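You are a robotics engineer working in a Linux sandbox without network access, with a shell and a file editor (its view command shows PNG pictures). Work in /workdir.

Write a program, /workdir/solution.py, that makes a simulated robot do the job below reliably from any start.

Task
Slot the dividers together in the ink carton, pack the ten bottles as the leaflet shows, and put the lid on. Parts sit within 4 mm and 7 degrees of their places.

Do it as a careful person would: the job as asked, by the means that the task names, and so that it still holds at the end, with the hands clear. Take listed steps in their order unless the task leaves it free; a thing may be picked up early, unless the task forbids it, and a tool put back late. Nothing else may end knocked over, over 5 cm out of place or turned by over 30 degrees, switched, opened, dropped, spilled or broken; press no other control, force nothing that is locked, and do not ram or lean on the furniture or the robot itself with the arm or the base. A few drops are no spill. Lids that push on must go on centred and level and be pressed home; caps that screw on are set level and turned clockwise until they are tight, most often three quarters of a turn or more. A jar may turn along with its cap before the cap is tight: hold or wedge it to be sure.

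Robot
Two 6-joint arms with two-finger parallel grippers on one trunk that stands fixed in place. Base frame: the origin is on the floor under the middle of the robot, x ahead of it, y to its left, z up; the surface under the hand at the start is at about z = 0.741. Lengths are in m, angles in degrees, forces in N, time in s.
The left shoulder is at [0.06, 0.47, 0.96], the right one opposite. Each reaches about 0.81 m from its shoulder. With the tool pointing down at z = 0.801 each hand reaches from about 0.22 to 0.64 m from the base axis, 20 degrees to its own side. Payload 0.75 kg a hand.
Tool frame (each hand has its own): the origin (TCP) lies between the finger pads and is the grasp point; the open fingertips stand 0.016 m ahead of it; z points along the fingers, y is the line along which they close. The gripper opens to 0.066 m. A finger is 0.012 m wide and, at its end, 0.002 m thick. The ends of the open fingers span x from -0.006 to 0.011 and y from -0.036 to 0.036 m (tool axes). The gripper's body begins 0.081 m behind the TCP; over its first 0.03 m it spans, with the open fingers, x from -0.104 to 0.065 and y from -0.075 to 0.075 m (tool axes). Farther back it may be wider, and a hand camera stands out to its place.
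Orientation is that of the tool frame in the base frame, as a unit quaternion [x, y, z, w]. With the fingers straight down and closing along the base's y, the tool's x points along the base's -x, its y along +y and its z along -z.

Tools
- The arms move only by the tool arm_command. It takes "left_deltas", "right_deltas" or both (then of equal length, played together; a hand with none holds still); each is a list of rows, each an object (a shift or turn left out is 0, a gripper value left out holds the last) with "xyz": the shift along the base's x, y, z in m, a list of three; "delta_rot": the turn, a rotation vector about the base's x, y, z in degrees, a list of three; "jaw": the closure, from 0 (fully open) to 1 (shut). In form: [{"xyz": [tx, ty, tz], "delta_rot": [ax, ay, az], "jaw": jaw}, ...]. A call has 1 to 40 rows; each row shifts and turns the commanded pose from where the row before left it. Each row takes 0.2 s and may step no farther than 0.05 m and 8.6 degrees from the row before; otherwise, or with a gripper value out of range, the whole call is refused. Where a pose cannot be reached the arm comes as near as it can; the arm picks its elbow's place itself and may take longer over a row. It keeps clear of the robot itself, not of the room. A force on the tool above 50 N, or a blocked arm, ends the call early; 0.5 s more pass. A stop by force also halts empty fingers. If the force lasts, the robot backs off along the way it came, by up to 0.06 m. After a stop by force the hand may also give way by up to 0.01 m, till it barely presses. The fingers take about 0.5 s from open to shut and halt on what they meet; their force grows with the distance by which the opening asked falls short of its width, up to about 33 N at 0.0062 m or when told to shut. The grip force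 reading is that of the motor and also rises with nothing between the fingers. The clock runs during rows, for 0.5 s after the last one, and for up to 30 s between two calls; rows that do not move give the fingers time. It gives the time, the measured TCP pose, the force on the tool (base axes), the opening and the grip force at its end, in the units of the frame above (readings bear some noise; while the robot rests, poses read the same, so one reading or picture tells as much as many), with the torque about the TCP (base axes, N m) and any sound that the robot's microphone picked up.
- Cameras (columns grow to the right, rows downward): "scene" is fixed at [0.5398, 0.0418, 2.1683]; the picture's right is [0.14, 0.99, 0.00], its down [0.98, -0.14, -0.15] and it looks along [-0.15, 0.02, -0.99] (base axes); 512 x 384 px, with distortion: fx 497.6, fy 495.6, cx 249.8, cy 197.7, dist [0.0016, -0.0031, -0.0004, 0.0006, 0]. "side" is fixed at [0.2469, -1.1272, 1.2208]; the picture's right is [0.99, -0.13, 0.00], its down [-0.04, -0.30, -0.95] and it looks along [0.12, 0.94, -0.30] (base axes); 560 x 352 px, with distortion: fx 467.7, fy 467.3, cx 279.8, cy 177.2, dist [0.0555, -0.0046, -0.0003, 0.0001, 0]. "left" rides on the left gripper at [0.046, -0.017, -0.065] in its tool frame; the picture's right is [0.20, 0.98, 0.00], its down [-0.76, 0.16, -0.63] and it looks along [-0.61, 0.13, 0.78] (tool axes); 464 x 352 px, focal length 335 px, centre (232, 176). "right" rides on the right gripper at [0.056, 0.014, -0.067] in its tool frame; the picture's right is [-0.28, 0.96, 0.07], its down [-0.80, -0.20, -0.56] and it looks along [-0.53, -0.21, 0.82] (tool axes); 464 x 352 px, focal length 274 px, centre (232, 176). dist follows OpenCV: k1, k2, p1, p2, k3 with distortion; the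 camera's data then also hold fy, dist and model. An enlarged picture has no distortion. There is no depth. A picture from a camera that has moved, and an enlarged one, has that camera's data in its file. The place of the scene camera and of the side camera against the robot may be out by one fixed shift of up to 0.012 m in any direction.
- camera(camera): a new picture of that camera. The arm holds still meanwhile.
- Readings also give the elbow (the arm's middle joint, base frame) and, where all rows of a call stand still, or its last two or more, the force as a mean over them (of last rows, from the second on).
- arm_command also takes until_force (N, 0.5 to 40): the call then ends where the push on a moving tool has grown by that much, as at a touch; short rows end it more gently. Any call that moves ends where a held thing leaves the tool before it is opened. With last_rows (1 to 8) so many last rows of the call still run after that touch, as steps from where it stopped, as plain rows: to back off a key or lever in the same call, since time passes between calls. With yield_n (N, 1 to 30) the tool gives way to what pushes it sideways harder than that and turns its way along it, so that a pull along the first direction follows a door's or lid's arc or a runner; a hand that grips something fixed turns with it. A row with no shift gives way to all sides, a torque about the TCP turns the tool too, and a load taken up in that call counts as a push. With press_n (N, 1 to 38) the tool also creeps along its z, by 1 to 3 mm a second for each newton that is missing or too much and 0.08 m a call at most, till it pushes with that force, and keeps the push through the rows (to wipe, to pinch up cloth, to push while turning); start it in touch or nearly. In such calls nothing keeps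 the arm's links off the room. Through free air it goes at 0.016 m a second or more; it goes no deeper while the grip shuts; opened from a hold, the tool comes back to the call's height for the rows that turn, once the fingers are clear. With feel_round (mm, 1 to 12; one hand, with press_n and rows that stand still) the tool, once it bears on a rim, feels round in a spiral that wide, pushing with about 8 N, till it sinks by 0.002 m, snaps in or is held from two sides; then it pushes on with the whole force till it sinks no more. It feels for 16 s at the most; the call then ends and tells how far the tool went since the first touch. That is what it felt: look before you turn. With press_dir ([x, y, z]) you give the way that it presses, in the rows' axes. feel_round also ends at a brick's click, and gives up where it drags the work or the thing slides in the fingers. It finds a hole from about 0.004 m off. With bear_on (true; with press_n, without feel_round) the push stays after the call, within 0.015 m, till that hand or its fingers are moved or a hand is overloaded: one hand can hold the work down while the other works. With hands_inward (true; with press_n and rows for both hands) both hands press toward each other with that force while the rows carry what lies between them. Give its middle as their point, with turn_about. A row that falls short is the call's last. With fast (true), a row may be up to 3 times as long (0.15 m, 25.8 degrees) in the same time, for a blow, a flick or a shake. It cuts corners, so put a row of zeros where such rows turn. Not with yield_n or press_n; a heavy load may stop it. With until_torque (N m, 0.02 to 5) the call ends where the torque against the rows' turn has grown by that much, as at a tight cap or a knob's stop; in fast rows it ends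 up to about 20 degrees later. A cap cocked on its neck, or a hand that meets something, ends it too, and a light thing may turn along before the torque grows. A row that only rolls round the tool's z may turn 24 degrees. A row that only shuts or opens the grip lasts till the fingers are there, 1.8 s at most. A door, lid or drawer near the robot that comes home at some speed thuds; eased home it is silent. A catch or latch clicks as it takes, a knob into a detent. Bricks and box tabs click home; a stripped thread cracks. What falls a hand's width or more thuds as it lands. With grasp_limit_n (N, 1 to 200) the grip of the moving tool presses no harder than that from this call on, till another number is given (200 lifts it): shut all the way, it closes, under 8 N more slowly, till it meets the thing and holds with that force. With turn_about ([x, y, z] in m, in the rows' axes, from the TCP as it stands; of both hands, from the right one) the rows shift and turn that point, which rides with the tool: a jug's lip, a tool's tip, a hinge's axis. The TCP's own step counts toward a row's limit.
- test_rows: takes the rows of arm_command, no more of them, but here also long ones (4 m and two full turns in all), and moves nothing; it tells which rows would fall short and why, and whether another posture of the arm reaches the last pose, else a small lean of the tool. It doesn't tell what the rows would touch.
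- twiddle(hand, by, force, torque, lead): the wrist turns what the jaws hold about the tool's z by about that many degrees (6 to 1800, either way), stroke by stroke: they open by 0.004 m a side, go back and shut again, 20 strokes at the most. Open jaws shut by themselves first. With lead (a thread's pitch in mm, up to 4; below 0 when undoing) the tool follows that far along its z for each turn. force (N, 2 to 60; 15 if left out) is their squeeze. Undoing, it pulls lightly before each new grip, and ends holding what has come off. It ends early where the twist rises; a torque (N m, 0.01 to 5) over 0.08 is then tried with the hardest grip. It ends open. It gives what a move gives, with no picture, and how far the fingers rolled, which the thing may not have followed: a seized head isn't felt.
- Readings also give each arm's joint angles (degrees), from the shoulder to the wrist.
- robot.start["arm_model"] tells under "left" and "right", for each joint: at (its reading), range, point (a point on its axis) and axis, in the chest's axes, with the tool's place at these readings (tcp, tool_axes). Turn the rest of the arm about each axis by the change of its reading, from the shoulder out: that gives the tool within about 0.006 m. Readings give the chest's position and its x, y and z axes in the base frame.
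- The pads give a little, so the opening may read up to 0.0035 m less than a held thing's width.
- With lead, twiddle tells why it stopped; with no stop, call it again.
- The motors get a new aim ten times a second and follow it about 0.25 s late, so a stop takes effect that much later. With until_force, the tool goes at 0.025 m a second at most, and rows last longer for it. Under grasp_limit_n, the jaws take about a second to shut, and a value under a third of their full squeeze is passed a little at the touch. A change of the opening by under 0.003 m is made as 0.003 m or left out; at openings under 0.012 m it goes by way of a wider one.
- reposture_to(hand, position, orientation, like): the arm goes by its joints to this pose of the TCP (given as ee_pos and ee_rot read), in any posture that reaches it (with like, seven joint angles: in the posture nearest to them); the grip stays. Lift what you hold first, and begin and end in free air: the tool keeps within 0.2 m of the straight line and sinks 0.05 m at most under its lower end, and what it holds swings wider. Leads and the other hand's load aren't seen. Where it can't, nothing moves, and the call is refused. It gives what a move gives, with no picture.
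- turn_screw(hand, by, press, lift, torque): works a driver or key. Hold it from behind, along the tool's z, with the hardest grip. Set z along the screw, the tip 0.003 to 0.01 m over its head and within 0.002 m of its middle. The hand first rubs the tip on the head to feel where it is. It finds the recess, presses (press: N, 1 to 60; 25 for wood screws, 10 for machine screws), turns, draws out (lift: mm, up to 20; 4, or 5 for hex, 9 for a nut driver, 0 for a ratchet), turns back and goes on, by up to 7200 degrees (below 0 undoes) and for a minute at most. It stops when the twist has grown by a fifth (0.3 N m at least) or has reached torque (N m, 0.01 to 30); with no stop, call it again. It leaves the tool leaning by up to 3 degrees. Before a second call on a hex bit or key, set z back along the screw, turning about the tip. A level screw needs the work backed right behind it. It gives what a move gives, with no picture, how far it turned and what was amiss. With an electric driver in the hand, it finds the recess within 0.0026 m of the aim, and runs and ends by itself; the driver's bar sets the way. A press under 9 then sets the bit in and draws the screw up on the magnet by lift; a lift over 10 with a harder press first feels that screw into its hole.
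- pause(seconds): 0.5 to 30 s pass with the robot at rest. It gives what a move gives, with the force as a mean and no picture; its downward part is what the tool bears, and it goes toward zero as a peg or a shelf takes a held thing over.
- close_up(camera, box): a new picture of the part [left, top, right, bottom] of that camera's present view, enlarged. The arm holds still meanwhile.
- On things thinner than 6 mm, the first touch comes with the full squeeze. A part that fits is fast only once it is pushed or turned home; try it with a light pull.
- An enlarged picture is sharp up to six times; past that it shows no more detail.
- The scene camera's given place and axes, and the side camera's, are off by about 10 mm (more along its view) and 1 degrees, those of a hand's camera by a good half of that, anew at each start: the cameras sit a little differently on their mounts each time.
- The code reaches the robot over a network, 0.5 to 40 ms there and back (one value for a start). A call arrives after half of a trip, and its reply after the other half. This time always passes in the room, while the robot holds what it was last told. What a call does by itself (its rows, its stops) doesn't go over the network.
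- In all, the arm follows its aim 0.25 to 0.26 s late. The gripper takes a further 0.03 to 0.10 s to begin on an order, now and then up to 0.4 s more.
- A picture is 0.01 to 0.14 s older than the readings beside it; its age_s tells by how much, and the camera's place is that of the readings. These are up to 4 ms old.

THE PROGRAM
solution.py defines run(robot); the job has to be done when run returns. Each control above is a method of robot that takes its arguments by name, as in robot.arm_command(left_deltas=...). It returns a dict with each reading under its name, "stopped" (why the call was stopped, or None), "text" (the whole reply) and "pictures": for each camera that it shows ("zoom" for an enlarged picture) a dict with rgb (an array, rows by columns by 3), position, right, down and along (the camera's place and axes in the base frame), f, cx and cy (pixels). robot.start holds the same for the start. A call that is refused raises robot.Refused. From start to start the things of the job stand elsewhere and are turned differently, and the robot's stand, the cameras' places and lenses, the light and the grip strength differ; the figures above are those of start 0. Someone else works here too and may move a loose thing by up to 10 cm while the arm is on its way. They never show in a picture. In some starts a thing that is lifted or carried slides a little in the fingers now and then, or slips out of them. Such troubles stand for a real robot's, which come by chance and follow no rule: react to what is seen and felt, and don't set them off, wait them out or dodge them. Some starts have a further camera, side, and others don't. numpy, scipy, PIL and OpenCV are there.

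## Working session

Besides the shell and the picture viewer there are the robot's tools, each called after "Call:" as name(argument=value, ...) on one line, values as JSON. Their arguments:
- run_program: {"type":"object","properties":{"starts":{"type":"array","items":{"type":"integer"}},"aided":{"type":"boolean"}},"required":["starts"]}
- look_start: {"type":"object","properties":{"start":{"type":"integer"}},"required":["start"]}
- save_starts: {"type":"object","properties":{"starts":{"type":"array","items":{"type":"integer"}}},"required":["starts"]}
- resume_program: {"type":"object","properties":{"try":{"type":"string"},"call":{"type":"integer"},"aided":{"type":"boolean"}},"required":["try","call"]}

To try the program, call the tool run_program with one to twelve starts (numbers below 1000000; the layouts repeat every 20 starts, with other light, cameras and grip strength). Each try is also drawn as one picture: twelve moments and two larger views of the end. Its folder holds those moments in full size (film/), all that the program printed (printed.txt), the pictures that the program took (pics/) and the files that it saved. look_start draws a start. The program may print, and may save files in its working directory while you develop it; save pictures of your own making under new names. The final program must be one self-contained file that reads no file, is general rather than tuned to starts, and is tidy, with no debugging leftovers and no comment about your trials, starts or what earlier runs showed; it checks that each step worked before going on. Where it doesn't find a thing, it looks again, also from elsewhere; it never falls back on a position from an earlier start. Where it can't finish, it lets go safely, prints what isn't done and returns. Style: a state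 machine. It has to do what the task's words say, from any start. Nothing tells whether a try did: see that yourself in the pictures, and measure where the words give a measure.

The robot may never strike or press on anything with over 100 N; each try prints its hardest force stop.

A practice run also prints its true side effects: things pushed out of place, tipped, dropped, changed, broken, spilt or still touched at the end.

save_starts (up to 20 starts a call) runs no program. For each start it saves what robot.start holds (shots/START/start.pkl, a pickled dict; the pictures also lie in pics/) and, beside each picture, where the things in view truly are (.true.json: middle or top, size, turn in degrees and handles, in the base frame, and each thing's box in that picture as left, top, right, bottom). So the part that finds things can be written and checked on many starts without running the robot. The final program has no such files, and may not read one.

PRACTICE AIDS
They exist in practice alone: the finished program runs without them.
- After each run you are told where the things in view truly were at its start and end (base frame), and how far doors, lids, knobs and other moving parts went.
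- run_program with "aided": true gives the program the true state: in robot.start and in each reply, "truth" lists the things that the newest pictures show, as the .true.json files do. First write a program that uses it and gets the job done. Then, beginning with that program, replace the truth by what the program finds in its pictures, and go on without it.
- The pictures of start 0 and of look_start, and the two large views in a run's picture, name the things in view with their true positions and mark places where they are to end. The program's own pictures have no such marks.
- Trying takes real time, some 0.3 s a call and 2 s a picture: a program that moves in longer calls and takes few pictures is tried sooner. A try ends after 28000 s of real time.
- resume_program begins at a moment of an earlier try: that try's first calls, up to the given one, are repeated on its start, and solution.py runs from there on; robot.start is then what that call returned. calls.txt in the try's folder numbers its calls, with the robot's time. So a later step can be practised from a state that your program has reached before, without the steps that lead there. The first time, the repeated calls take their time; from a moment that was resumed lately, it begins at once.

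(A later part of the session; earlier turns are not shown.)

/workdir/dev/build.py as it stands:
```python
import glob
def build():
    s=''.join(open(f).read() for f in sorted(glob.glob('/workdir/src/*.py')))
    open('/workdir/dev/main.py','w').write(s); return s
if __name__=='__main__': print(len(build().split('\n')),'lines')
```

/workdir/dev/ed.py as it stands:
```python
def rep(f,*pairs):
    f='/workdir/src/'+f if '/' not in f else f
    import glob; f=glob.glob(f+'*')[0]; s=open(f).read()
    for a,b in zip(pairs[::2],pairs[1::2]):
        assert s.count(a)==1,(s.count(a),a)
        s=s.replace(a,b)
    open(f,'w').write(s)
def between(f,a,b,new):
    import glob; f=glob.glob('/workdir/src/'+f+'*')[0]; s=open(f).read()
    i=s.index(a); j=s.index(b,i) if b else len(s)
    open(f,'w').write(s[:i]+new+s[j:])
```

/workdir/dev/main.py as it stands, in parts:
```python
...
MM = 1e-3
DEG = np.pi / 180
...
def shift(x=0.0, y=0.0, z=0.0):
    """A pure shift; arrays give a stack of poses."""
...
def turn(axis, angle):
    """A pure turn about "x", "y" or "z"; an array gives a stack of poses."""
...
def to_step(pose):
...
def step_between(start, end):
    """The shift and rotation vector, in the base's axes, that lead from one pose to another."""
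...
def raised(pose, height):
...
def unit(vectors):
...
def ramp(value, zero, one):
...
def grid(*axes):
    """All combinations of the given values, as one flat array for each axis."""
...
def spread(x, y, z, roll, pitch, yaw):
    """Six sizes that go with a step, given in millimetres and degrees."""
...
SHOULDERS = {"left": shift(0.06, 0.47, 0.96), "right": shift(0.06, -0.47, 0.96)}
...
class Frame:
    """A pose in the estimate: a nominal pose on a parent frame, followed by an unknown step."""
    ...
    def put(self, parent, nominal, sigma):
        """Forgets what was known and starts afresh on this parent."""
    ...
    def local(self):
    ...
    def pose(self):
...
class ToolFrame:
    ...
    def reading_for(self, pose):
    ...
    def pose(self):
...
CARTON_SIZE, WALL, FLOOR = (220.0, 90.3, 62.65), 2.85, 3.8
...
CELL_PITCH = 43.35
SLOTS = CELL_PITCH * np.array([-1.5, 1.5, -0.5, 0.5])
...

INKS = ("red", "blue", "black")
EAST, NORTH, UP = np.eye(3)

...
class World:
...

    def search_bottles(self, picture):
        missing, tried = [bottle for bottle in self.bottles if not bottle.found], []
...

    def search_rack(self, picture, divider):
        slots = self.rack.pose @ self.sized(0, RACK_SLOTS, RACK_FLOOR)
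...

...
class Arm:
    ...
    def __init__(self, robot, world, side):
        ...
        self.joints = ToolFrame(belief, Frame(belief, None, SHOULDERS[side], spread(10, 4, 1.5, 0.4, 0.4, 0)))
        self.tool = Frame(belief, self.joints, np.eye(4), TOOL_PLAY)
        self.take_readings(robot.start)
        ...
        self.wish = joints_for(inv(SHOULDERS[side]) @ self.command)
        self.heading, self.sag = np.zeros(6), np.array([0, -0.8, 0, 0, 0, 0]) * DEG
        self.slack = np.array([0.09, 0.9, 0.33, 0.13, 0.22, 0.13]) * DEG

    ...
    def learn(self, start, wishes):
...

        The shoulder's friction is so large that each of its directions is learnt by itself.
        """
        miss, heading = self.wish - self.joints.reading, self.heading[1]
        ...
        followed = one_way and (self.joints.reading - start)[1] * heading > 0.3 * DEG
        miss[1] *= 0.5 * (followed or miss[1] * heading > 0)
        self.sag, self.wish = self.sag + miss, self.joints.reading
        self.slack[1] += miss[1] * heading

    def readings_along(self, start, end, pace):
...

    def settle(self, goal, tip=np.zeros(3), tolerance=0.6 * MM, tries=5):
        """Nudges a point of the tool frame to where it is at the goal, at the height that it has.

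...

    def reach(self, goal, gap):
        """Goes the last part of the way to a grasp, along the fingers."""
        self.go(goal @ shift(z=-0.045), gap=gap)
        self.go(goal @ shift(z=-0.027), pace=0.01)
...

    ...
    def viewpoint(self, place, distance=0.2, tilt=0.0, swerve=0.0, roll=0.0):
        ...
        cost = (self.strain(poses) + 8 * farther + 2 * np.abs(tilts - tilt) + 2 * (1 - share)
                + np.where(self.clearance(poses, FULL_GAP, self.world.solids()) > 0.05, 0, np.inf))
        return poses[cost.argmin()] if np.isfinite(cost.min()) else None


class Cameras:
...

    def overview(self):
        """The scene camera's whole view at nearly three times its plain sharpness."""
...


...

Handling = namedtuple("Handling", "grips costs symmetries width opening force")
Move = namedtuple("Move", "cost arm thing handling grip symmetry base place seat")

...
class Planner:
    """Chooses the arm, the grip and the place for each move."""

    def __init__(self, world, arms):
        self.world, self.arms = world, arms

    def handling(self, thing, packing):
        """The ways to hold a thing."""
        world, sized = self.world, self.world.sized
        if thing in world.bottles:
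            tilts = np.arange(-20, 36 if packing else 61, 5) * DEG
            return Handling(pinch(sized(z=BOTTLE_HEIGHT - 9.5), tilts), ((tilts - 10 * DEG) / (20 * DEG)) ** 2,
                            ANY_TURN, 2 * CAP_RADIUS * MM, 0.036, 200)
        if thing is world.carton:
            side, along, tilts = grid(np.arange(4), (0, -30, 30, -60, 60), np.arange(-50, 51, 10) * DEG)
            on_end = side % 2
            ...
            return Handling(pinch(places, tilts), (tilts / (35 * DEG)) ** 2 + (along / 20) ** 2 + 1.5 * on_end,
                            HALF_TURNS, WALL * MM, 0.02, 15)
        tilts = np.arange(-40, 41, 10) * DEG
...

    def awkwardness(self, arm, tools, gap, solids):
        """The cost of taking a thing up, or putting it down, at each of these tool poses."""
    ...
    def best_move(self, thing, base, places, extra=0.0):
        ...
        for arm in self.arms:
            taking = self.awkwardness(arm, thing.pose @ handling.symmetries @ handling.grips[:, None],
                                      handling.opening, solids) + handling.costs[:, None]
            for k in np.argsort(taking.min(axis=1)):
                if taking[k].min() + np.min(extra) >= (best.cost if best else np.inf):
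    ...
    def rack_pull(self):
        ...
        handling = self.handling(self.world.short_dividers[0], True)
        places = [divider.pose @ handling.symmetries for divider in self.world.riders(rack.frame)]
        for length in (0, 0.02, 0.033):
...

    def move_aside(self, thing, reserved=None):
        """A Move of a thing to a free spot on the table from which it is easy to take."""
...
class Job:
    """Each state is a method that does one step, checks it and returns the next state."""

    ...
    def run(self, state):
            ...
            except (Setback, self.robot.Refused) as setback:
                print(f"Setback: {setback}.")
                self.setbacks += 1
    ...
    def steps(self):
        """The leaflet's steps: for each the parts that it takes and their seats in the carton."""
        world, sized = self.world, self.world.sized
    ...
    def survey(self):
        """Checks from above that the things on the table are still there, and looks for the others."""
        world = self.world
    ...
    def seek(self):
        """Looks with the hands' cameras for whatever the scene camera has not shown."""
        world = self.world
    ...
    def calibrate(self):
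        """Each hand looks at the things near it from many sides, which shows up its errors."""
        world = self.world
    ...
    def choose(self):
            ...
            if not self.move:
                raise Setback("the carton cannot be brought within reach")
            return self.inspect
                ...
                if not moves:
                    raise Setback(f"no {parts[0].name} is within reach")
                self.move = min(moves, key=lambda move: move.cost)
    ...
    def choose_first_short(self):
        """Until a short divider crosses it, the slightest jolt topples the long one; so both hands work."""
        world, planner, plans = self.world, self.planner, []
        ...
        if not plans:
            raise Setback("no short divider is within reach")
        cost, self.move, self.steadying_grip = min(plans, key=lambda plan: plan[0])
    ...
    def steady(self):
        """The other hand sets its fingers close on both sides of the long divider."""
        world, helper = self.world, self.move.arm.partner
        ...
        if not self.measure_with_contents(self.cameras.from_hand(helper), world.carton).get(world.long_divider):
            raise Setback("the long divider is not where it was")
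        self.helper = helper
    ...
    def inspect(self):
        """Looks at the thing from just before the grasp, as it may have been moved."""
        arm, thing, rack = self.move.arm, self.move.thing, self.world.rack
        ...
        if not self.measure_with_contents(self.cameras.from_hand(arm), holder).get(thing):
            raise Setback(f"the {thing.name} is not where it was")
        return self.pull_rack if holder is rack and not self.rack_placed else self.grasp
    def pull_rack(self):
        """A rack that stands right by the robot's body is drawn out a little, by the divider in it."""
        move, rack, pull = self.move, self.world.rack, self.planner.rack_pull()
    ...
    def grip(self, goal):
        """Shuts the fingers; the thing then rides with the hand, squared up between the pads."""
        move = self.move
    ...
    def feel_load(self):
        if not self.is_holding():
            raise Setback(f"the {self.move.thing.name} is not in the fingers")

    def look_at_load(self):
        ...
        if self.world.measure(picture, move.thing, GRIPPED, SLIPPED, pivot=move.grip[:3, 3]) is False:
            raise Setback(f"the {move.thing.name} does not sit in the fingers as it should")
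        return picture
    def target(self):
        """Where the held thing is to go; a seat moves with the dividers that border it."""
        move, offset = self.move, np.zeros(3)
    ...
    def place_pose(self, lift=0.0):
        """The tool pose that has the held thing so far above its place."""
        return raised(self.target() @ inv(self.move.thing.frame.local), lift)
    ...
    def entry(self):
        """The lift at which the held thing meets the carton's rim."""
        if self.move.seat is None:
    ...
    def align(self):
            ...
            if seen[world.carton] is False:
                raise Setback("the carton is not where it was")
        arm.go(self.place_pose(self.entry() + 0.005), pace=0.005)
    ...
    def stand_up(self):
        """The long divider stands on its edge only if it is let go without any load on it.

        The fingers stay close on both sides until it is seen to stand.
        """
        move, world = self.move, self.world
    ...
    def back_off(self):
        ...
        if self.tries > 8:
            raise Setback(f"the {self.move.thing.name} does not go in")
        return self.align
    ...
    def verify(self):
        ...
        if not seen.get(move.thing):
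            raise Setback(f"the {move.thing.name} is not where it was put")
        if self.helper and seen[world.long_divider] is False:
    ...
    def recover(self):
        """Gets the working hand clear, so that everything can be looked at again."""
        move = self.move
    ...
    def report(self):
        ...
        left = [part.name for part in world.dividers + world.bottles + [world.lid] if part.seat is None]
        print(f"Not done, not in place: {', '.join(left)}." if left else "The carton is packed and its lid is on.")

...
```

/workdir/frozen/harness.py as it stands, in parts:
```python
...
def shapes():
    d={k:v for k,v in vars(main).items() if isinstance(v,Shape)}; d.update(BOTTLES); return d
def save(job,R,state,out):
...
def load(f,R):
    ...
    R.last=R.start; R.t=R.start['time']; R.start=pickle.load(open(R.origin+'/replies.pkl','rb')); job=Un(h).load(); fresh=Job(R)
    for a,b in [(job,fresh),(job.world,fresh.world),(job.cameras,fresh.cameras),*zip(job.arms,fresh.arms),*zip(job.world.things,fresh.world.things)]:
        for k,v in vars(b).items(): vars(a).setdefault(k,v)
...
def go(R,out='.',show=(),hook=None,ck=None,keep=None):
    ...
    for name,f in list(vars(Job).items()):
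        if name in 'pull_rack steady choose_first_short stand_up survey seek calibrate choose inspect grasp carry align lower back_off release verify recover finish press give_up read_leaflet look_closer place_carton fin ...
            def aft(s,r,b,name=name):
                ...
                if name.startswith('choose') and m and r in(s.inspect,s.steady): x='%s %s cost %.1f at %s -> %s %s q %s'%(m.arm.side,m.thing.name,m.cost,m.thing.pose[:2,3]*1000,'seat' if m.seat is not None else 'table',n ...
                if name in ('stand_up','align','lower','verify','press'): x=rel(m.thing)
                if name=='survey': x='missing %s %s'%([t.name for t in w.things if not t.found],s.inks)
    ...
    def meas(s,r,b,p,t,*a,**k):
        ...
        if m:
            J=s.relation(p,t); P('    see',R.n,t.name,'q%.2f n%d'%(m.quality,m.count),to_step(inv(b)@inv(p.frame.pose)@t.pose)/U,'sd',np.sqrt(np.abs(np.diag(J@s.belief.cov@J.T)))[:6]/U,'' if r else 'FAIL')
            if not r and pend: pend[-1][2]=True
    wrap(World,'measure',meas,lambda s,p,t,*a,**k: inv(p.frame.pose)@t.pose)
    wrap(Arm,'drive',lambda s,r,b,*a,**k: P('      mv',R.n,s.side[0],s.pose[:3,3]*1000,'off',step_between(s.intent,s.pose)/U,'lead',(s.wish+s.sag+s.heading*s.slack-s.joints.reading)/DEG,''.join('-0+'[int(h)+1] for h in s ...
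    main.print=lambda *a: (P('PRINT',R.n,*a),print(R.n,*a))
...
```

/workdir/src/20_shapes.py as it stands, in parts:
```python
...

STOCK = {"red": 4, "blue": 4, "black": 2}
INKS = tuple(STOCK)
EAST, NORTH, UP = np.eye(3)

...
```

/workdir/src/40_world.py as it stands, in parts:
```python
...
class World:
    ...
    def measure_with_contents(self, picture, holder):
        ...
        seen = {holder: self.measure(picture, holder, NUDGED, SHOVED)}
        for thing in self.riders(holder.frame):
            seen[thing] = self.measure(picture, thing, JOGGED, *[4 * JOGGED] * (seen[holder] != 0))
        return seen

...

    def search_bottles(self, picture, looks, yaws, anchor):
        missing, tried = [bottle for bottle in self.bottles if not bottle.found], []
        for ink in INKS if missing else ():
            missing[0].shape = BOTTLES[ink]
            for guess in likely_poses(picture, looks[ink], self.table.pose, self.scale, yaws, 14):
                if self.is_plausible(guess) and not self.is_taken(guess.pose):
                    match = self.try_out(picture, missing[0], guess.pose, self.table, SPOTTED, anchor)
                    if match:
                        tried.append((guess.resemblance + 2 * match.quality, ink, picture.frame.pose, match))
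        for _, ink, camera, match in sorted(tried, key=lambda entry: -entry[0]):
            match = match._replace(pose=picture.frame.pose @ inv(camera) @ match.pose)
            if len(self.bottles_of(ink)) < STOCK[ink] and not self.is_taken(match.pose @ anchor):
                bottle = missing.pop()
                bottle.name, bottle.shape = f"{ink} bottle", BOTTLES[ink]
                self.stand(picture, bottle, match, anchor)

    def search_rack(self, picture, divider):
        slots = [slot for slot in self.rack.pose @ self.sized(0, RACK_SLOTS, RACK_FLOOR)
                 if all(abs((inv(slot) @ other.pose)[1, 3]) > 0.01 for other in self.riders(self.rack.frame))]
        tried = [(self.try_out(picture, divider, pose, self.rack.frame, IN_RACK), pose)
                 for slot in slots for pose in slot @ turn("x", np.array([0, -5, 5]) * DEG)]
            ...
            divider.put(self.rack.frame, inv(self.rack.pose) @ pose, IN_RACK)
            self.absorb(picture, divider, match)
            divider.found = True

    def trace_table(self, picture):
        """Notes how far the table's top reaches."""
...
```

```bash
cd /workdir/dev && cat > e2.py <<'E'
from ed import *
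rep('20','''STOCK = {"red": 4, "blue": 4, "black": 2}
INKS = tuple(STOCK)
''','''INKS = ("red", "blue", "black")
''')
between('40','    def search_bottles','    def search_rack','''    def search_bottles(self, picture, looks, yaws, anchor):
        def missing(ink):
            return next((bottle for bottle in self.bottles
                         if not bottle.found and bottle.name in ("bottle", f"{ink} bottle")), None)

        tried = []
        for ink in filter(missing, INKS):
            missing(ink).shape = BOTTLES[ink]
            for guess in likely_poses(picture, looks[ink], self.table.pose, self.scale, yaws, 14):
                if self.is_plausible(guess) and not self.is_taken(guess.pose):
                    match = self.try_out(picture, missing(ink), guess.pose, self.table, SPOTTED, anchor)
                    if match:
                        tried.append((guess.resemblance + 2 * match.quality, ink, picture.frame.pose, match))
        for _, ink, camera, match in sorted(tried, key=lambda entry: -entry[0]):
            bottle, match = missing(ink), match._replace(pose=picture.frame.pose @ inv(camera) @ match.pose)
            if bottle and not self.is_taken(match.pose @ anchor):
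                bottle.name, bottle.shape = f"{ink} bottle", BOTTLES[ink]
                self.stand(picture, bottle, match, anchor)

''')
rep('50','np.array([0, -0.8, 0, 0, 0, 0]) * DEG','np.array([0, -0.5, 0, 0, 0, 0]) * DEG','[0.09, 0.9, 0.33, 0.13, 0.22, 0.13]','[0.09, 1.25, 0.33, 0.08, 0.22, 0.09]',
'Frame(belief, self.joints, np.eye(4), TOOL_PLAY)','Frame(belief, self.joints, IDENTITY, TOOL_PLAY)',
'''        miss[1] *= 0.5 * (followed or miss[1] * heading > 0)
        self.sag, self.wish = self.sag + miss, self.joints.reading
        self.slack[1] += miss[1] * heading
''','''        miss[1] *= followed or miss[1] * heading > 0
        slack = np.clip(self.slack[1] + 0.3 * miss[1] * heading, 0.9 * DEG, 1.7 * DEG)
        miss[1] -= (slack - self.slack[1]) * heading
        self.sag, self.slack[1], self.wish = self.sag + miss, slack, self.joints.reading
''','''        The shoulder's friction is so large that each of its directions is learnt by itself.
''','''        Only the shoulder's friction is large enough to be told from its sag.
''','''        """Goes the last part of the way to a grasp, along the fingers."""
''','''        """Goes to a grasp; the last part of the way runs along the fingers."""
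        if np.any(np.abs(to_step(inv(self.pose) @ goal @ shift(z=-APPROACH))) > spread(20, 20, 20, 10, 10, 10)):
            self.travel(goal @ shift(z=-APPROACH))
''','''    def settle(self''','''    def wiggle(self, goal, width):
        """Goes a short way while the waist and the wrist sway the load to all sides."""
        share = np.linspace(0, 1, 13)[1:, None]
        sway = np.sin(2 * np.pi * share * [1, 0, 0, 0, 2, 0]) * width / [0.45, 1, 1, 1, 0.25, 1]
        self.follow(self.wish + share * (self.joints.reading_for(goal) - self.wish) + sway, touching=True)

    def settle(self''','''np.where(self.clearance(poses, FULL_GAP, self.world.solids()) > 0.05, 0, np.inf))
        return poses[cost.argmin()] if np.isfinite(cost.min()) else None
''','''np.where(self.elbow_room(poses, self.world.solids()) > 0.05, 0, np.inf))
        return poses[cost.argmin()] if np.isfinite(cost.min()) else None
''','''    def overview(self):''','''    def close_look(self, arm, place, *view, with_fingers=False):
        """Takes a hand to a viewpoint for a picture of a place; None if it has no such viewpoint."""
        goal = None if self.world.riders(arm.tool) else arm.viewpoint(place, *view)
        if goal is None:
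            return None
        arm.travel(goal, room=0.04, gap=FULL_GAP, rest=1)
        return self.from_hand(arm, with_fingers)

    def overview(self):''')
rep('60','''Handling = namedtuple("Handling", "grips costs symmetries width opening force")
''','''BETWEEN_PADS = spread(4, 0.1, 5, 0.3, 8, 0.25)
DANGLING = spread(4, 0.5, 5, 5, 6, 2)

Handling = namedtuple("Handling", "grips costs symmetries width opening force play")
''','''        self.world, self.arms = world, arms

''','''        self.world, self.arms = world, arms
        self.variety = 0

''','''    """Chooses the arm, the grip and the place for each move."""
''','''    """Chooses the arm, the grip and the place for each move.

    With a variety above zero it also takes grips that are not the cheapest.
    """
''')
between('60','        if thing in world.bottles:\n            tilts','        if thing is world.carton:','''        if thing in world.bottles:
            low, best, high = (45, 55, 115) if thing.is_lying else (-20, 10, 35 if packing else 60)
            tilts = np.arange(low, high + 1, 5)
            return Handling(pinch(sized(z=BOTTLE_HEIGHT - 9.5), tilts * DEG), ((tilts - best) / 20) ** 2,
                            HALF_TURNS if thing.is_lying else ANY_TURN, 2 * CAP_RADIUS * MM, 0.036, 200, BETWEEN_PADS)
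''')
between('60','                            HALF_TURNS, WALL * MM, 0.02, 15)','    def awkwardness','''                            HALF_TURNS, WALL * MM, 0.02, 15, DANGLING)
        tilts = np.arange(-40, 41, 10) * DEG
        if thing is world.lid:
            rolls, tilts = grid(tilts, tilts)
            return Handling(pinch(sized(z=HANDLE_HEIGHT) @ turn("x", rolls), tilts),
                            (tilts / (20 * DEG)) ** 2 + (rolls / (12 * DEG)) ** 2,
                            HALF_TURNS, 2 * HANDLE_RADIUS * MM, 0.03, 200, DANGLING)
        offset, opening = (0, 0.028) if thing is world.long_divider else (-20, 0.016)
        return Handling(pinch(sized(offset, 0, CARD_HEIGHT - 12), tilts), (tilts / (20 * DEG)) ** 2,
                        HALF_TURNS, CARD_THICKNESS * MM, opening, 200, BETWEEN_PADS)

    def stance(self, thing):
        """The pose of a thing, with a divider that leans in its slot taken as upright."""
        return raised(on_ground(thing.pose), thing.pose[2, 3]) if thing in self.world.dividers else thing.pose

''')
rep('60','''            taking = self.awkwardness(arm, thing.pose @ handling.symmetries @ handling.grips[:, None],
                                      handling.opening, solids) + handling.costs[:, None]
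''','''            taking = self.awkwardness(arm, self.stance(thing) @ handling.symmetries @ handling.grips[:, None],
                                      handling.opening, solids)
            taking += (handling.costs + self.variety * RANDOM.random(len(taking)))[:, None]
            taking += self.variety * (RANDOM.random() + RANDOM.random(len(handling.symmetries)))
''','''        places = [divider.pose @ handling''','''        places = [self.stance(divider) @ handling''')
between('60','    def move_aside',None,'''    def move_aside(self, thing, goals=None, reserved=None):
        """A Move of a thing to a free spot on the table, from which one grip can take it on to a goal.

        A bottle that lies is set upright, or failing that is laid down nearer.
        """
        world = self.world
        yaws = [0] if thing in world.bottles and not thing.is_lying else np.arange(0, 180, 30) * DEG
        x, y, yaw = grid(np.arange(0.22, 0.66, 0.025), np.arange(-0.6, 0.62, 0.025), yaws)
        places = shift(x, y) @ turn("z", yaw)
        solids = world.solids(thing) + ([] if reserved is None else [(CARTON, reserved)])
        room = self.crowding(thing.shape, places, solids)
        margin = world.inside_table(carry(places, skin_of(thing.shape))).min(axis=1)
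        way = norm(places[:, :2, 3] - thing.pose[:2, 3], axis=1)
        cost = np.min([self.effort(arm, places, [tilt]) + (0 if goals is None else self.effort(arm, goals, [tilt]).min())
                       for arm in self.arms for tilt in range(0, 31, 5)], axis=0)
        cost = 2 * cost + np.where((room > 0.018) & (margin > 0.02) & (way > 0.03), 2 * ramp(room, 0.06, 0.018) + way, np.inf)
        choices = [(places, cost)]
        if thing.is_lying:
            choices += [(places @ flip @ inv(world.bottle_side), np.where(np.minimum(room, margin) > 0.06, cost, np.inf))
                        for flip in HALF_TURNS]
        for places, cost in choices:
            order = np.argsort(cost)[:np.isfinite(cost).sum()]
            for first in range(0, min(len(order), 100 * len(yaws) + 200), 30):
                some = order[first:first + 30]
                move = self.best_move(thing, world.table, places[some], cost[some])
                if move:
                    return move
        return None

    def detour(self, things, goals):
        """A Move after which one of these things is easier to get at: of the thing, or of a bottle beside it."""
        world = self.world
        moves = [move for thing in things if thing not in world.dividers and (move := self.move_aside(thing, goals))]
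        neighbours = [(min(self.crowding(bottle.shape, bottle.pose[None], [(thing.shape, thing.pose)])[0]
                           for thing in things), bottle)
                      for bottle in world.riders(world.table) if bottle in world.bottles and bottle not in things]
        for distance, bottle in sorted(neighbours, key=lambda entry: entry[0]):
            if not moves and distance < 0.08 and (move := self.move_aside(bottle, reserved=on_ground(things[0].pose))):
                moves = [move]
        return min(moves, key=lambda move: move.cost, default=None)
''')
E
python3 e2.py
cat > ../src/70_job.py <<'E'


# --------------------------------------------------------------------------- the state machine

MOST_SETBACKS, MOST_DETOURS, MOST_TRIES = 8, 12, 9
SEEKING_PLACES = [(x, side * y) for side in (1, -1)
                  for x, y in ((0.5, 0.5), (0.3, 0.35), (0.3, 0.1), (0.55, 0.15), (0.75, 0.2))]
CALIBRATION_VIEWS = np.array([(0.24, 10, 0, 0), (0.16, 0, 0, 80), (0.16, 20, 20, -80), (0.14, 35, -20, 30),
                              (0.12, 10, -15, -130), (0.12, 30, 15, 130), (0.10, 15, 0, 0)]) * [1, DEG, DEG, DEG]
SECOND_VIEWS = np.array([(0.12, 10, 15, 60), (0.14, 20, -15, -60)]) * [1, DEG, DEG, DEG]
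SKEW = 17 * DEG

SEATED = spread(1, 1, 1.5, 1, 1, 0.7)
ON_EDGE = spread(1, 2, 0.3, 0.3, 0.3, 1)
TOTTERING = spread(1, 1, 1, 5, 0.5, 0.5)
HOISTED = spread(2, 2, 6, 5, 2, 2)
IN_PLACE = spread(3.8, 3.8, 3.8, 6, 6, 6)


class Job:
    """Each state is a method that does one step, checks it and returns the next state."""

    def __init__(self, robot):
        self.robot, self.world = robot, World()
        left, right = self.arms = [Arm(robot, self.world, side) for side in ("left", "right")]
        left.partner, right.partner = right, left
        self.cameras = Cameras(robot, self.world, self.arms)
        self.planner = Planner(self.world, self.arms)
        self.inks = self.left_end = self.overview = None
        self.calibrated = self.carton_placed = self.rack_placed = False
        self.move = self.origin = self.helper = self.steadying_grip = None
        self.skew = self.tries = self.setbacks = self.detours = 0

    def run(self, state):
        while state:
            try:
                state = state()
            except (Setback, self.robot.Refused) as setback:
                print(f"Setback: {setback}.")
                self.setbacks += 1
                state = self.recover if self.setbacks <= MOST_SETBACKS else self.give_up

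    # What is to be done.

    def steps(self):
        """The leaflet's steps: for each the parts that it takes and their seats in the carton."""
        world, sized = self.world, self.world.sized
        steps = [([world.long_divider], sized(0, 0, [FLOOR]))]
        for slots in (SLOTS[:2], SLOTS[2:]):
            steps.append((world.short_dividers, sized(slots, 0, FLOOR) @ turn("z", np.pi / 2)))
        for column, ink in zip(range(2, -3, -1), np.repeat(self.inks, (2, 1, 2))):
            steps.append((world.bottles_of(ink), sized(self.left_end * column * CELL_PITCH, [-21.8, 21.8], FLOOR)))
        return steps + [([world.lid], sized(0, 0, [FLOOR + BOTTLE_HEIGHT + WALL - LID_SIZE[2]]))]

    def next_step(self):
        """The loose parts and the empty seats of the first step that is not done."""
        for parts, seats in self.steps():
            empty = [seat for seat in seats
                     if not any(part.seat is not None and norm(part.seat - seat) < 0.01 for part in parts)]
            if empty:
                return [part for part in parts if part.seat is None], np.array(empty)
        return [], []

    # Looking.

    def use(self, arm):
        for other in self.arms:
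            if other not in (arm, self.helper):
                other.park()

    def sight(self, arm, thing):
        """Whether a thing is about where it is thought to be; if need be, it is looked at from other sides."""
        world = self.world
        second_looks = (self.cameras.close_look(arm, raised(thing.pose, 0.05), *view) for view in SECOND_VIEWS)
        return any(picture and world.measure_with_contents(picture, world.holder_of(thing))[thing]
                   for picture in itertools.chain([self.cameras.from_hand(arm)], second_looks))

    def survey(self):
        """Checks from above that the things on the table are still there, and looks for the others."""
        world = self.world
        self.use(None)
        self.overview = picture = self.cameras.overview()
        for thing in world.riders(world.table):
            if thing is not world.leaflet and world.measure(picture, thing, NUDGED, SHOVED) == 0:
                world.lose(thing)
        world.search(picture)
        self.inks = self.inks or world.read_leaflet(picture)
        return self.seek if self.calibrated else self.calibrate

    def calibrate(self):
        """Each hand looks at the things near it from many sides, which shows up its errors."""
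        world = self.world
        for arm in self.arms:
            self.use(arm)
            things = [thing for thing in [world.carton, world.rack, world.lid] + world.bottles if thing.found]
            things.sort(key=lambda thing: norm((thing.pose - SHOULDERS[arm.side])[:2, 3]) - thing.shape.extent)
            near, learnt = [thing for thing in things if self.planner.nearest_arm(thing) is arm] or things[:2], 0
            for thing, view in zip(itertools.cycle(near), np.tile(CALIBRATION_VIEWS, (2, 1))):
                picture = self.cameras.close_look(arm, raised(thing.pose, 0.05), *view, with_fingers=learnt < 2)
                learnt += bool(picture and world.learn_camera(picture))
                if learnt == len(CALIBRATION_VIEWS):
                    break
            if learnt < 3:
                raise Setback(f"the {arm.side} camera does not show what the scene camera shows")
        world.trace_table(self.overview)
        self.calibrated = True
        return self.seek

    def seek(self):
        """Looks with the hands' cameras for whatever the scene camera has not shown."""
        world = self.world

        def missing():
            return [thing for thing in world.things if not thing.found and thing is not world.rack]

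        last_seen = missing()[0].pose[:2, 3] if missing() else np.zeros(2)
        for x, y in sorted(SEEKING_PLACES, key=lambda place: norm(place - last_seen)):
            if missing() or not self.inks:
                arm = self.arms[y < 0]
                self.use(arm)
                picture = self.cameras.close_look(arm, world.table.pose @ shift(x, y, 0.03), 0.25, 100 * (x - 0.2) * DEG)
                if picture:
                    world.search(picture)
                    self.inks = self.inks or world.read_leaflet(picture)
        if missing() or not self.inks:
            raise Setback(f"not found: {', '.join(thing.name for thing in missing()) or 'the order of the inks'}")
        return self.carry if self.is_holding() else self.choose

    # Choosing the next move.

    def choose(self):
        world, planner = self.world, self.planner
        self.dismiss_helper()
        self.move, self.tries, planner.variety = None, 0, max(self.setbacks - 1, 0)
        if self.detours > MOST_DETOURS:
            return self.give_up
        if not self.carton_placed:
            return self.choose_work_place
        if world.long_divider.seat is None:
            self.left_end = np.sign(world.carton.pose[:2, 0] @ [0.3, 1])
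        parts, seats = self.next_step()
        if not len(seats):
            return self.finish
        if not parts:
            raise Setback("the bottles on the table are not those of the leaflet")
        if parts == world.short_dividers:
            return self.choose_first_short
        moves = [move for part in parts if (move := planner.best_move(part, world.carton.frame, seats))]
        self.move = min(moves, key=lambda move: move.cost) if moves else planner.detour(parts, world.carton.pose @ seats)
        if not self.move:
            raise Setback(f"no {parts[0].name} is within reach")
        return self.inspect

    def choose_work_place(self):
        """Before it is packed, the carton is put where both hands can work in it."""
        world, planner = self.world, self.planner
        place, in_the_way = planner.work_place()
        if not in_the_way and np.allclose(place, world.carton.local):
            self.carton_placed = True
            return self.choose
        self.move = (planner.move_aside(in_the_way[0], reserved=place) if in_the_way
                     else planner.best_move(world.carton, world.table, place[None])
                     or planner.detour([world.carton], place[None]))
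        if not self.move:
            raise Setback("the carton cannot be brought within reach")
        return self.inspect

    def choose_first_short(self):
        """Until a short divider crosses it, the slightest jolt topples the long one; so both hands work."""
        plans = []
        for part, seat in itertools.product(*self.next_step()):
            move = self.planner.best_move(part, self.world.carton.frame, seat[None])
            if move:
                cost, grip = self.planner.steadying(move)
                plans.append((move.cost + min(cost, 100), move, grip))
        if not plans:
            raise Setback("no short divider is within reach")
        cost, self.move, self.steadying_grip = min(plans, key=lambda plan: plan[0])
        return self.steady if cost < 100 else self.inspect

    def steady(self):
        """The other hand sets its fingers close on both sides of the long divider."""
        divider, helper = self.world.long_divider, self.move.arm.partner
        self.use(helper)
        helper.travel(divider.pose @ self.steadying_grip @ shift(z=-APPROACH), gap=FULL_GAP, rest=1)
        if not self.sight(helper, divider):
            self.world.lose(divider)
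            raise Setback("the long divider is not where it was")
        self.helper = helper
        helper.reach(self.planner.stance(divider) @ self.steadying_grip, 0.028)
        helper.set_gap(0.007)
        return self.inspect

    def dismiss_helper(self):
        helper, self.helper = self.helper, None
        if helper:
            helper.set_gap(0.024)
            helper.withdraw()

    # Taking a thing up.

    def grasp_pose(self):
        return self.planner.stance(self.move.thing) @ self.move.symmetry @ self.move.grip

    def inspect(self):
        """Looks at the thing from just before the grasp, as it may have been moved."""
        arm, thing, planned = self.move.arm, self.move.thing, self.grasp_pose()
        self.use(arm)
        arm.travel(planned @ shift(z=-APPROACH), gap=FULL_GAP, rest=1)
        if not self.sight(arm, thing):
            self.world.lose(thing)
            raise Setback(f"the {thing.name} is not where it was")
        if norm((self.grasp_pose() - planned)[:3, 3]) > 0.01:
            self.detours += 1
            return self.choose
        return self.pull_rack if self.world.holder_of(thing) is self.world.rack and not self.rack_placed else self.grasp

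    def pull_rack(self):
        """A rack that stands right by the robot's body is drawn out a little, by the divider in it."""
        move, arm, rack, pull = self.move, self.move.arm, self.world.rack, self.planner.rack_pull()
        self.rack_placed = True
        if not pull.any():
            return self.grasp
        arm.reach(self.grasp_pose(), move.handling.opening)
        arm.set_gap(0.006)
        start, play = arm.pose, 0.005 * unit(pull)
        arm.go(shift(*pull + play) @ arm.intent, pace=0.006)
        arm.go(shift(*-play) @ arm.intent, pace=0.003)
        rack.put(self.world.table, shift(*step_between(start, arm.pose)[:2]) @ rack.local, SPOTTED)
        arm.set_gap(move.handling.opening)
        arm.withdraw()
        return self.choose

    def grasp(self):
        move, goal = self.move, self.grasp_pose()
        lean = (move.thing.pose @ move.symmetry @ move.grip - goal)[:3, 3]
        move.arm.reach(shift(*lean) @ goal, move.handling.opening)
        if norm(lean) > 1.5 * MM:
            move.arm.settle(goal, tolerance=1 * MM, tries=3)
        self.origin = (self.world.holder_of(move.thing), goal @ inv(move.grip))
        self.grip()
        return self.take_up

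    def grip(self):
        """Shuts the fingers; the thing then rides with the hand, squared up between the pads."""
        move = self.move
        move.arm.set_gap(0, move.handling.force)
        move.thing.put(move.arm.tool, inv(move.grip), move.handling.play, move.grip)
        self.feel_load()

    def take_up(self):
        """Lifts the thing. A divider that sticks in its slot would take the rack along."""
        arm, rack, (holder, origin) = self.move.arm, self.world.rack, self.origin
        arm.go(raised(arm.intent, 0.022), pace=0.008, touching=True)
        self.feel_load()
        if holder is rack:
            self.world.measure(self.cameras.from_hand(arm), rack, NUDGED, HOISTED)
            if (inv(rack.pose) @ origin)[2, 3] < (RACK_FLOOR - 7) * MM:
                arm.go(origin @ self.move.grip, pace=0.005, touching=True)
                self.let_go()
                self.world.lose(rack)
                raise Setback("the rack came up with the divider")
        arm.go(raised(origin @ self.move.grip, CARRYING_HEIGHT))
        return self.carry

    def is_holding(self):
        move = self.move
        return (move is not None and move.thing.frame.parent is move.arm.tool
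                and move.handling.width / 4 < move.arm.gap < move.handling.width + 3 * MM)

    def feel_load(self):
        if not self.is_holding():
            raise Setback(f"the {self.move.thing.name} is not in the fingers")

    def look_at_load(self):
        """Finds out how the thing sits in the fingers, as it may have slid or swung between them."""
        move = self.move
        self.feel_load()
        picture = self.cameras.from_hand(move.arm)
        slides, swings = grid((0, 0.008), np.array([0, -12, 12, -24, 24]) * DEG)
        places = shift(z=slides) @ turn("y", swings) @ inv(move.grip)
        if self.world.measure_afresh(picture, move.thing, move.arm.tool, places, move.handling.play, move.grip) == 0:
            raise Setback(f"the {move.thing.name} does not sit in the fingers as it should")
        return picture

    # Putting a thing in its place.

    def target(self):
        """Where the held thing is to go; a seat moves with the dividers that border it."""
        move, offset = self.move, np.zeros(3)
        top = (move.place @ self.world.sized(z=CARD_HEIGHT))[:, 3]
        for divider in self.world.dividers:
            frame = divider.frame
            if divider.seat is not None and frame.parent is move.base and abs(inv(frame.nominal)[1] @ top) < 0.03:
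                offset += frame.nominal[:3, 1] * ((inv(frame.nominal) - inv(frame.local))[1] @ top) / 2
        return move.base.pose @ shift(*offset * (move.thing is not self.world.lid)) @ move.place @ turn("z", self.skew)

    def place_pose(self, lift=0.0):
        """The tool pose that has the held thing so far above its place."""
        return raised(self.target() @ inv(self.move.thing.local), lift)

    def lift(self):
        return self.move.thing.pose[2, 3] - self.target()[2, 3]

    def entry(self):
        """The lift at which the held thing meets the carton's rim."""
        if self.move.seat is None:
            return 0.0
        return CARTON_SIZE[2] * MM * self.world.scale - self.move.seat[2, 3]

    def is_in_place(self, tolerance):
        miss = to_step(inv(self.move.base.pose @ self.move.place) @ self.move.thing.pose)
        return np.all(np.abs(miss * [1, 1, 1, 1, 1, self.move.thing not in self.world.bottles]) < tolerance)

    def look_at_carton(self, picture):
        if self.move.seat is not None and self.world.measure_with_contents(picture, self.world.carton)[self.world.carton] == 0:
            raise Setback("the carton is not where it was")

    def watch(self):
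        """The other hand's camera sees the load and the carton in one picture."""
        watcher = self.move.arm.partner
        picture = (self.cameras.from_hand(watcher) if self.helper
                   else self.cameras.close_look(watcher, raised(self.target(), self.entry()), 0.17, 50 * DEG))
        if picture:
            self.look_at_carton(picture)
            self.world.measure(picture, self.move.thing, SEATED)

    def centre(self, tries):
        self.move.arm.settle(self.place_pose(), self.move.thing.local[:3, 3], tries=tries)

    def carry(self):
        """The long divider is brought in askew, which leaves its ends much more room at the rim."""
        arm, height, self.skew = self.move.arm, CARRYING_HEIGHT - self.move.place[2, 3], 0.0
        self.feel_load()
        if self.move.thing is self.world.long_divider:
            self.skew = min((-SKEW, SKEW), key=lambda skew: arm.strain(
                raised(self.target() @ turn("z", skew) @ self.move.grip, height)))
        arm.travel(self.place_pose(height), room=0.008)
        return self.align

    def align(self):
        move = self.move
        self.look_at_load()
        move.arm.go(self.place_pose(self.entry() + 0.034), pace=0.01)
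        if move.thing is self.world.lid:
            self.watch()
        move.arm.go(self.place_pose(self.entry() + 0.017), pace=0.007, rest=1)
        picture = self.look_at_load()
        if move.thing is not self.world.lid:
            self.look_at_carton(picture)
        if move.seat is not None and (move.thing is self.world.lid or self.tries > 1):
            self.watch()
        move.arm.go(self.place_pose(self.entry() + 0.005), pace=0.005)
        if move.seat is not None:
            self.centre(1 if self.skew else 6)
        return self.lower

    def lower(self):
        """Goes down in short steps, steering back over the place. Where it gains nothing, it wiggles."""
        move, entry = self.move, self.entry()
        is_long = move.thing is self.world.long_divider
        aim, trim, stuck = self.lift(), np.zeros(2), False
        while self.lift() > (entry - 0.02 if self.skew else 2.5 * MM if stuck or is_long else 1.2 * MM):
            before = self.lift()
            at_rim = before > entry - 0.008
            if stuck and before - aim > (0.009 if at_rim else 0.011 + 0.002 * min(self.tries, 5)):
                return self.back_off if at_rim or self.tries % 3 == 2 else self.ease
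            aim = min(aim - 0.002, max(before - (0.006 if at_rim or stuck else 0.011), 0.0005))
            goal = shift(*trim) @ self.place_pose(aim)
            if stuck and move.seat is not None and before - aim > 0.006:
                move.arm.wiggle(goal, 1.5 * MM)
            else:
                move.arm.go(goal, pace=0.003 if at_rim else 0.005, touching=True)
            self.feel_load()
            trim = np.clip(trim + 0.5 * (self.target() - move.thing.pose)[:2, 3], -3 * MM, 3 * MM)
            stuck = before - self.lift() < 0.3 * (before - aim)
        return self.straighten if self.skew else self.stand_up if is_long else self.release

    def straighten(self):
        """Turned straight inside the carton, the long divider brings the two into line by its ends."""
        for self.skew in (0.5 * self.skew, 0.0):
            self.move.arm.go(self.place_pose(self.lift()), touching=True, rest=1)
            self.look_at_carton(self.look_at_load())
        self.centre(3)
        return self.lower

    def count_try(self):
        self.tries += 1
        if self.tries > MOST_TRIES:
            raise Setback(f"the {self.move.thing.name} does not go in")

    def ease(self):
        """Parts that have wedged one another come free when the push is taken off."""
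        self.count_try()
        wedged = self.lift()
        for rise in (0.006, 0.012, 0.018):
            if self.lift() < wedged + 0.003:
                self.move.arm.go(self.place_pose(wedged + rise), pace=0.005, touching=True, rest=1)
        self.world.measure_with_contents(self.look_at_load(), self.world.carton)
        return self.lower

    def back_off(self):
        self.move.arm.go(self.place_pose(self.entry() + 0.045), pace=0.01)
        self.count_try()
        return self.carry

    def stand_up(self):
        """The long divider stands on its edge only if it is let go without any load on it.

        The fingers stay close on both sides until it is seen to stand.
        """
        move, world = self.move, self.world
        arm, divider = move.arm, move.thing
        arm.set_gap(0.014, rest=6)
        divider.put(move.base, inv(move.base.pose) @ raised(divider.pose, -self.lift()), TOTTERING)
        if (world.measure_with_contents(self.cameras.from_hand(arm), world.carton)[divider]
                and self.is_in_place(spread(6, 1.5 + 0.2 * self.tries, 2, 2.5, 1, 0.8 + 0.1 * self.tries))):
            return self.release
        self.grip()
        arm.go(self.place_pose(0.025), pace=0.01, touching=True, rest=1)
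        self.count_try()
        self.look_at_load()
        arm.go(self.place_pose(0.014), pace=0.005)
        self.centre(3)
        return self.lower

    def release(self):
        move = self.move
        arm, thing = move.arm, move.thing
        if thing is self.world.lid and self.is_holding():
            arm.go(self.place_pose(-0.012), pace=0.004, touching=True)
            if self.lift() < -0.006:
                raise Setback("there is nothing under the lid")
            arm.go(self.place_pose(), pace=0.004, touching=True)
        arm.set_gap(move.handling.opening)
        if move.seat is None:
            anchor = self.world.bottle_side if thing.is_lying else IDENTITY
            thing.put(move.base, on_ground(thing.pose @ anchor) @ inv(anchor), 2 * NUDGED + KNOWN, anchor)
        else:
            thing.put(move.base, move.place, ON_EDGE if thing is self.world.long_divider else SEATED)
        arm.withdraw()
        return self.verify

    def verify(self):
        move = self.move
        if not self.sight(move.arm, move.thing):
            self.world.lose(move.thing)
            raise Setback(f"the {move.thing.name} is not where it was put")
        if move.seat is None:
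            self.detours += 1
            self.carton_placed |= move.thing is self.world.carton
        elif self.is_in_place(IN_PLACE):
            move.thing.seat, self.setbacks, self.detours = move.seat, 0, 0
        else:
            raise Setback(f"the {move.thing.name} does not sit right")
        return self.choose

    # After a setback, and at the end.

    def let_go(self):
        self.move.arm.set_gap(self.move.handling.opening)
        self.world.lose(self.move.thing)
        self.move.arm.withdraw()

    def put_back(self):
        """Returns the held thing to where it was taken from."""
        if self.is_holding():
            arm, goal = self.move.arm, self.origin[1] @ inv(self.move.thing.local)
            arm.rise()
            arm.travel(raised(goal, CARRYING_HEIGHT), room=0.008)
            arm.go(raised(goal, 0.04), pace=0.01)
            arm.go(raised(goal, 0.02), pace=0.007)
            arm.settle(goal, self.move.thing.local[:3, 3])
            arm.wiggle(goal, 1.5 * MM)
            self.let_go()
        return self.recover

    def recover(self):
        """Gets the working hand clear, so that everything can be looked at again."""
        move = self.move
        if self.is_holding():
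            move.arm.rise()
            return self.put_back if self.setbacks % 3 == 0 or self.tries > MOST_TRIES else self.survey
        if move and move.thing.frame.parent is move.arm.tool:
            if self.is_in_place(spread(5, 5, 70, 10, 10, 10)):
                return self.release
            self.world.lose(move.thing)
        if move:
            move.arm.set_gap(max(move.arm.gap, move.handling.opening))
            move.arm.rise()
        self.dismiss_helper()
        return self.survey

    def give_up(self):
        """Puts down what is in the hand and takes the hands away, as far as each of that can be done."""
        for step in [self.put_back, self.dismiss_helper, *(step for arm in self.arms for step in (arm.rise, arm.park))]:
            try:
                step()
            except (Setback, self.robot.Refused) as setback:
                print(f"Setback: {setback}.")
        return self.report

    def finish(self):
        self.use(None)
        return self.report

    def report(self):
        world = self.world
        left = [part.name for part in world.dividers + world.bottles + [world.lid] if part.seat is None]
        print(f"Not done, not in place: {', '.join(left)}." if left else "The carton is packed and its lid is on.")


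def run(robot):
    job = Job(robot)
    job.run(job.survey)
E
python3 - <<'E'
from ed import *
rep('/workdir/dev/harness.py',"'pull_rack steady","'choose_work_place take_up straighten ease put_back pull_rack steady","('stand_up','align',","('straighten','stand_up','align',","d.update(BOTTLES); return d","d.update(BOTTLES); d.update({'f'+k:v for k,v in FALLEN_BOTTLES.items()}); return d","(job.cameras,fresh.cameras),","(job.cameras,fresh.cameras),(job.planner,fresh.planner),",
"    wrap(World,'measure',meas,lambda s,p,t,*a,**k: inv(p.frame.pose)@t.pose)\n","    for nm in ('measure','measure_afresh'): wrap(World,nm,meas,lambda s,p,t,*a,**k: inv(p.frame.pose)@t.pose)\n    wrap(World,'learn_camera',lambda s,r,b,*a: P('  learnt',R.n,r))\n    wrap(World,'align',lambda s,r,b,*a: P('  attempt',R.n))\n","%(m.quality,m.count)","%(r or m.quality,m.count)")
E
python3 build.py && python3 -m pyflakes main.py 2>&1 | head; awk 'length>120' main.py | wc -l
```

```text
2116 lines
python3.13: No module named pyflakes
6
```

```bash
cd /workdir/dev && export OMP_NUM_THREADS=1 && python3 - <<'E'
from ed import *
rep('70','''            self.watch()
        move.arm.go(self.place_pose(self.entry() + 0.005)''','''            self.watch()
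            self.use(move.arm)
        move.arm.go(self.place_pose(self.entry() + 0.005)''')
E
python3 build.py; cat > t_cal2.py <<'E'
from harness import *
d=sys.argv[1]; out='/tmp/cal/'+os.path.basename(d); os.makedirs(out,exist_ok=True)
t=time.time(); R=Replay(d,43); job=go(R,out); L=open(out+'/log.txt').read().split('\n'); s=''; qs=[]; att=[]
for l in L:
    if 'attempt' in l or 'learnt' in l:
        if qs: att.append(np.mean(qs))
        qs=[.45] if 'attempt' in l else []
    if 'learnt' in l: s+=' %.0f'%(100*max(att))+('x%d'%len(att) if len(att)>1 else '')+('' if 'True' in l else '!'); att=[]
    if 'see' in l.split()[:1] and qs: qs.append(0 if 'FAIL' in l else float(l.split(' q')[1][:4]))
N,E=compare(job.world,R.start['truth'])
print(d[-3:],'%.0fs'%(time.time()-t),s,'| err',np.sort(norm(E,axis=1))[[len(E)//2,-1]],job.calibrated)
E
ls -d ../runs/023_* | xargs -P2 -n1 python3 t_cal2.py
```

```text
2117 lines
13 Setback: the left arm is held back.
200 6s  | err [ 5.0 17.5] False
34 Setback: the right arm is held back.
204 12s  84 77 76 79 82 85 82 78 79 82 | err [0.8 1.4] False
205 20s  77 77 72x2 66x4 76 78 81 81 68x4 80 84 76 65x5 78 | err [0.2 0.7] True
206 18s  75 73 68x4 75 78 72 68x3 76 72x2 79 78 77 78 81 | err [0.4 0.7] True
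207 21s  83 80 68x4 81 84 78 70x3 78 66x4 82 78 79 76 71x2 | err [0.4 0.9] True
208 21s  77 68x3 76 80 77 80 68x3 83 73x2 79 83 80 79 66x5 | err [0.4 0.6] True
35 Setback: the right arm is held back.
209 16s  77x2 79 77 80 70x3 76 80 75 74 73x5 | err [0.5 0.7] False
13 Setback: the left arm is held back.
211 5s  | err [0.7 1.6] False
210 21s  82 82 69x3 80 79 79 81 71x2 74 74 64x5 73 71x2 71x2 | err [0.4 0.8] True
42 Setback: the right arm is held back.
212 16s  82 74 72x2 84 83 76 68x4 81 66x4 79 77 78 78 | err [0.4 0.6] False
213 17s  83 81 83 84 85 82 85 84 78 81 68x3 81 76 79 | err [0.4 0.8] True
214 17s  71x2 72 68x3 73 74 75 71x2 73 75 77 77 77 72x2 72x2 | err [0.4 0.7] True
```

```bash
cd /workdir/dev && export OMP_NUM_THREADS=1 && cat surveys.py | head -20; cat > t_sv.py <<'E'
from harness import *
Arm.follow=lambda s,r,touching=False,**o: s.drive(r,**o)
for d in sys.argv[1:]:
    R=Replay(d,13); job=Job(R); t=time.time(); job.survey(); w=job.world
    N,E=compare(w,R.start['truth']); e=norm(E,axis=1)
    print(d[-3:],'%.0fs'%(time.time()-t),[t.name for t in w.things if not t.found],np.sort(e)[[len(e)//2,-1]],N[e.argmax()],E[e.argmax()],np.array([tilt_of(t.pose)/DEG for t in w.dividers]),sum(b.is_lying for b in w.bottles),'L %.1f'%(w.scale*220),R.start['truth'][0]['size'][0])
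E
ls -d ../runs/023_* | xargs -P2 -n6 python3 t_sv.py
```

```text
import sys,pickle,glob,time,os; sys.path[:0]=['/workdir/dev','/workdir']
import build; build.build()
from dbg import *
from mont import mont
np.set_printoptions(precision=2,suppress=True,linewidth=170)
def surveys():
    for d in sorted(glob.glob('/workdir/runs/010_*')):
        s=pickle.load(open(d+'/survey.pkl','rb')); yield d.split('start')[1],stitch(s['full'],s['tiles']),camera_pose(s['full']),s['truth']
    for d in ('126','47'):
        s=pickle.load(open(f'/workdir/runs/012_start{d}/cal.pkl','rb')); yield d,s['big'],camera_pose(s['whole']),s['truth']
209 6s [] [0.7 1.3] short divider [ 0.7  1.2 -0.1] [0.2 0.1 0.1 0.1 0.1] 0 L 213.0 0.213
210 6s [] [1.0 1.5] short divider [ 0.1 -1.5  0.0] [0.1 0.0 0.0 0.0 0.1] 0 L 214.0 0.215
211 5s [] [0.7 1.6] blue bottle [ 0.6 -1.5  0.2] [0.0 0.1 0.0 0.0 0.0] 0 L 209.1 0.209
212 6s [] [1.9 3.0] blue bottle [-0.1 -3.0 -0.3] [0.1 0.1 0.1 0.2 0.1] 0 L 213.9 0.213
213 6s [] [1.4 2.9] red bottle [ 0.0  2.9 -0.0] [0.1 0.0 0.0 0.0 0.2] 0 L 221.6 0.223
214 5s [] [4.4 7.2] red bottle [-2.0 -6.9  0.1] [0.1 0.3 0.1 0.0 0.4] 0 L 214.9 0.212
200 6s [] [ 5.0 17.5] short divider [  3.9 -17.1   0.0] [0.1 0.1 0.1 0.1 0.0] 0 L 217.4 0.221
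204 6s [] [4.3 6.0] red bottle [ 0.0 -6.0  0.1] [0.1 0.0 0.1 0.1 0.1] 0 L 214.2 0.212
205 7s [] [3.2 4.3] short divider [ 0.6 -4.3  0.0] [0.1 0.1 0.4 0.3 0.1] 0 L 217.5 0.22
206 7s [] [2.8 3.1] blue bottle [-0.8 -3.0 -0.1] [0.1 0.0 0.0 0.1 0.0] 0 L 209.0 0.208
207 6s [] [1.8 3.6] black bottle [ 0.1 -3.6  0.1] [0.1 0.1 0.0 0.1 0.1] 0 L 218.0 0.218
208 6s [] [1.6 2.8] short divider [ 0.5 -2.7  0.0] [0.1 0.0 0.1 0.0 0.1] 0 L 219.7 0.222
```

```bash
cd /workdir/dev && export OMP_NUM_THREADS=1 && python3 - <<'E'
from ed import *
rep('40','''            self.absorb(picture, divider, match)
            divider.found = True
''','''            self.absorb(picture, divider, match)
            divider.frame.loosen(IN_RACK)
            divider.found = True
''','''        for thing in self.riders(holder.frame):
            seen[thing] = self.measure(picture, thing, JOGGED, *[4 * JOGGED] * (seen[holder] != 0))
''','''        doubts = [JOGGED] if seen[holder] == 0 else [JOGGED, 4 * JOGGED + IN_RACK * (holder is self.rack)]
        for thing in self.riders(holder.frame):
            seen[thing] = self.measure(picture, thing, *doubts)
''')
E
python3 build.py; sed -i '1a Arm.follow=lambda s,r,touching=False,**o: s.drive(r[-1:],**o)\ndef drive(s,w,gap=None,rest=0,**o): s.take_readings(s.robot.arm_command()); s.wish=s.joints.reading\nArm.drive=drive' t_cal2.py;  ls -d ../runs/023_start2{00,04,09,11,12,14} | xargs -P2 -n1 python3 t_cal2.py
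```

```text
2119 lines
200 10s  79 81 68x3 81 74 | err [ 1.2 14.1] False
204 18s  84 77 76 79 82 85 82 76 79 82 81 81 79 72 | err [0.7 1.1] True
209 10s  78 80 77 80 70x3 | err [0.5 0.8] False
212 9s  82 74 72x2 83 83 | err [0.4 0.8] False
211 12s  73 68x4 68x3 72x2 72x3 | err [0.4 1.8] False
214 18s  71x3 72 68x3 73 74 75 71x2 73 74 77 77 77 71x2 74 | err [0.9 1.6] True
```

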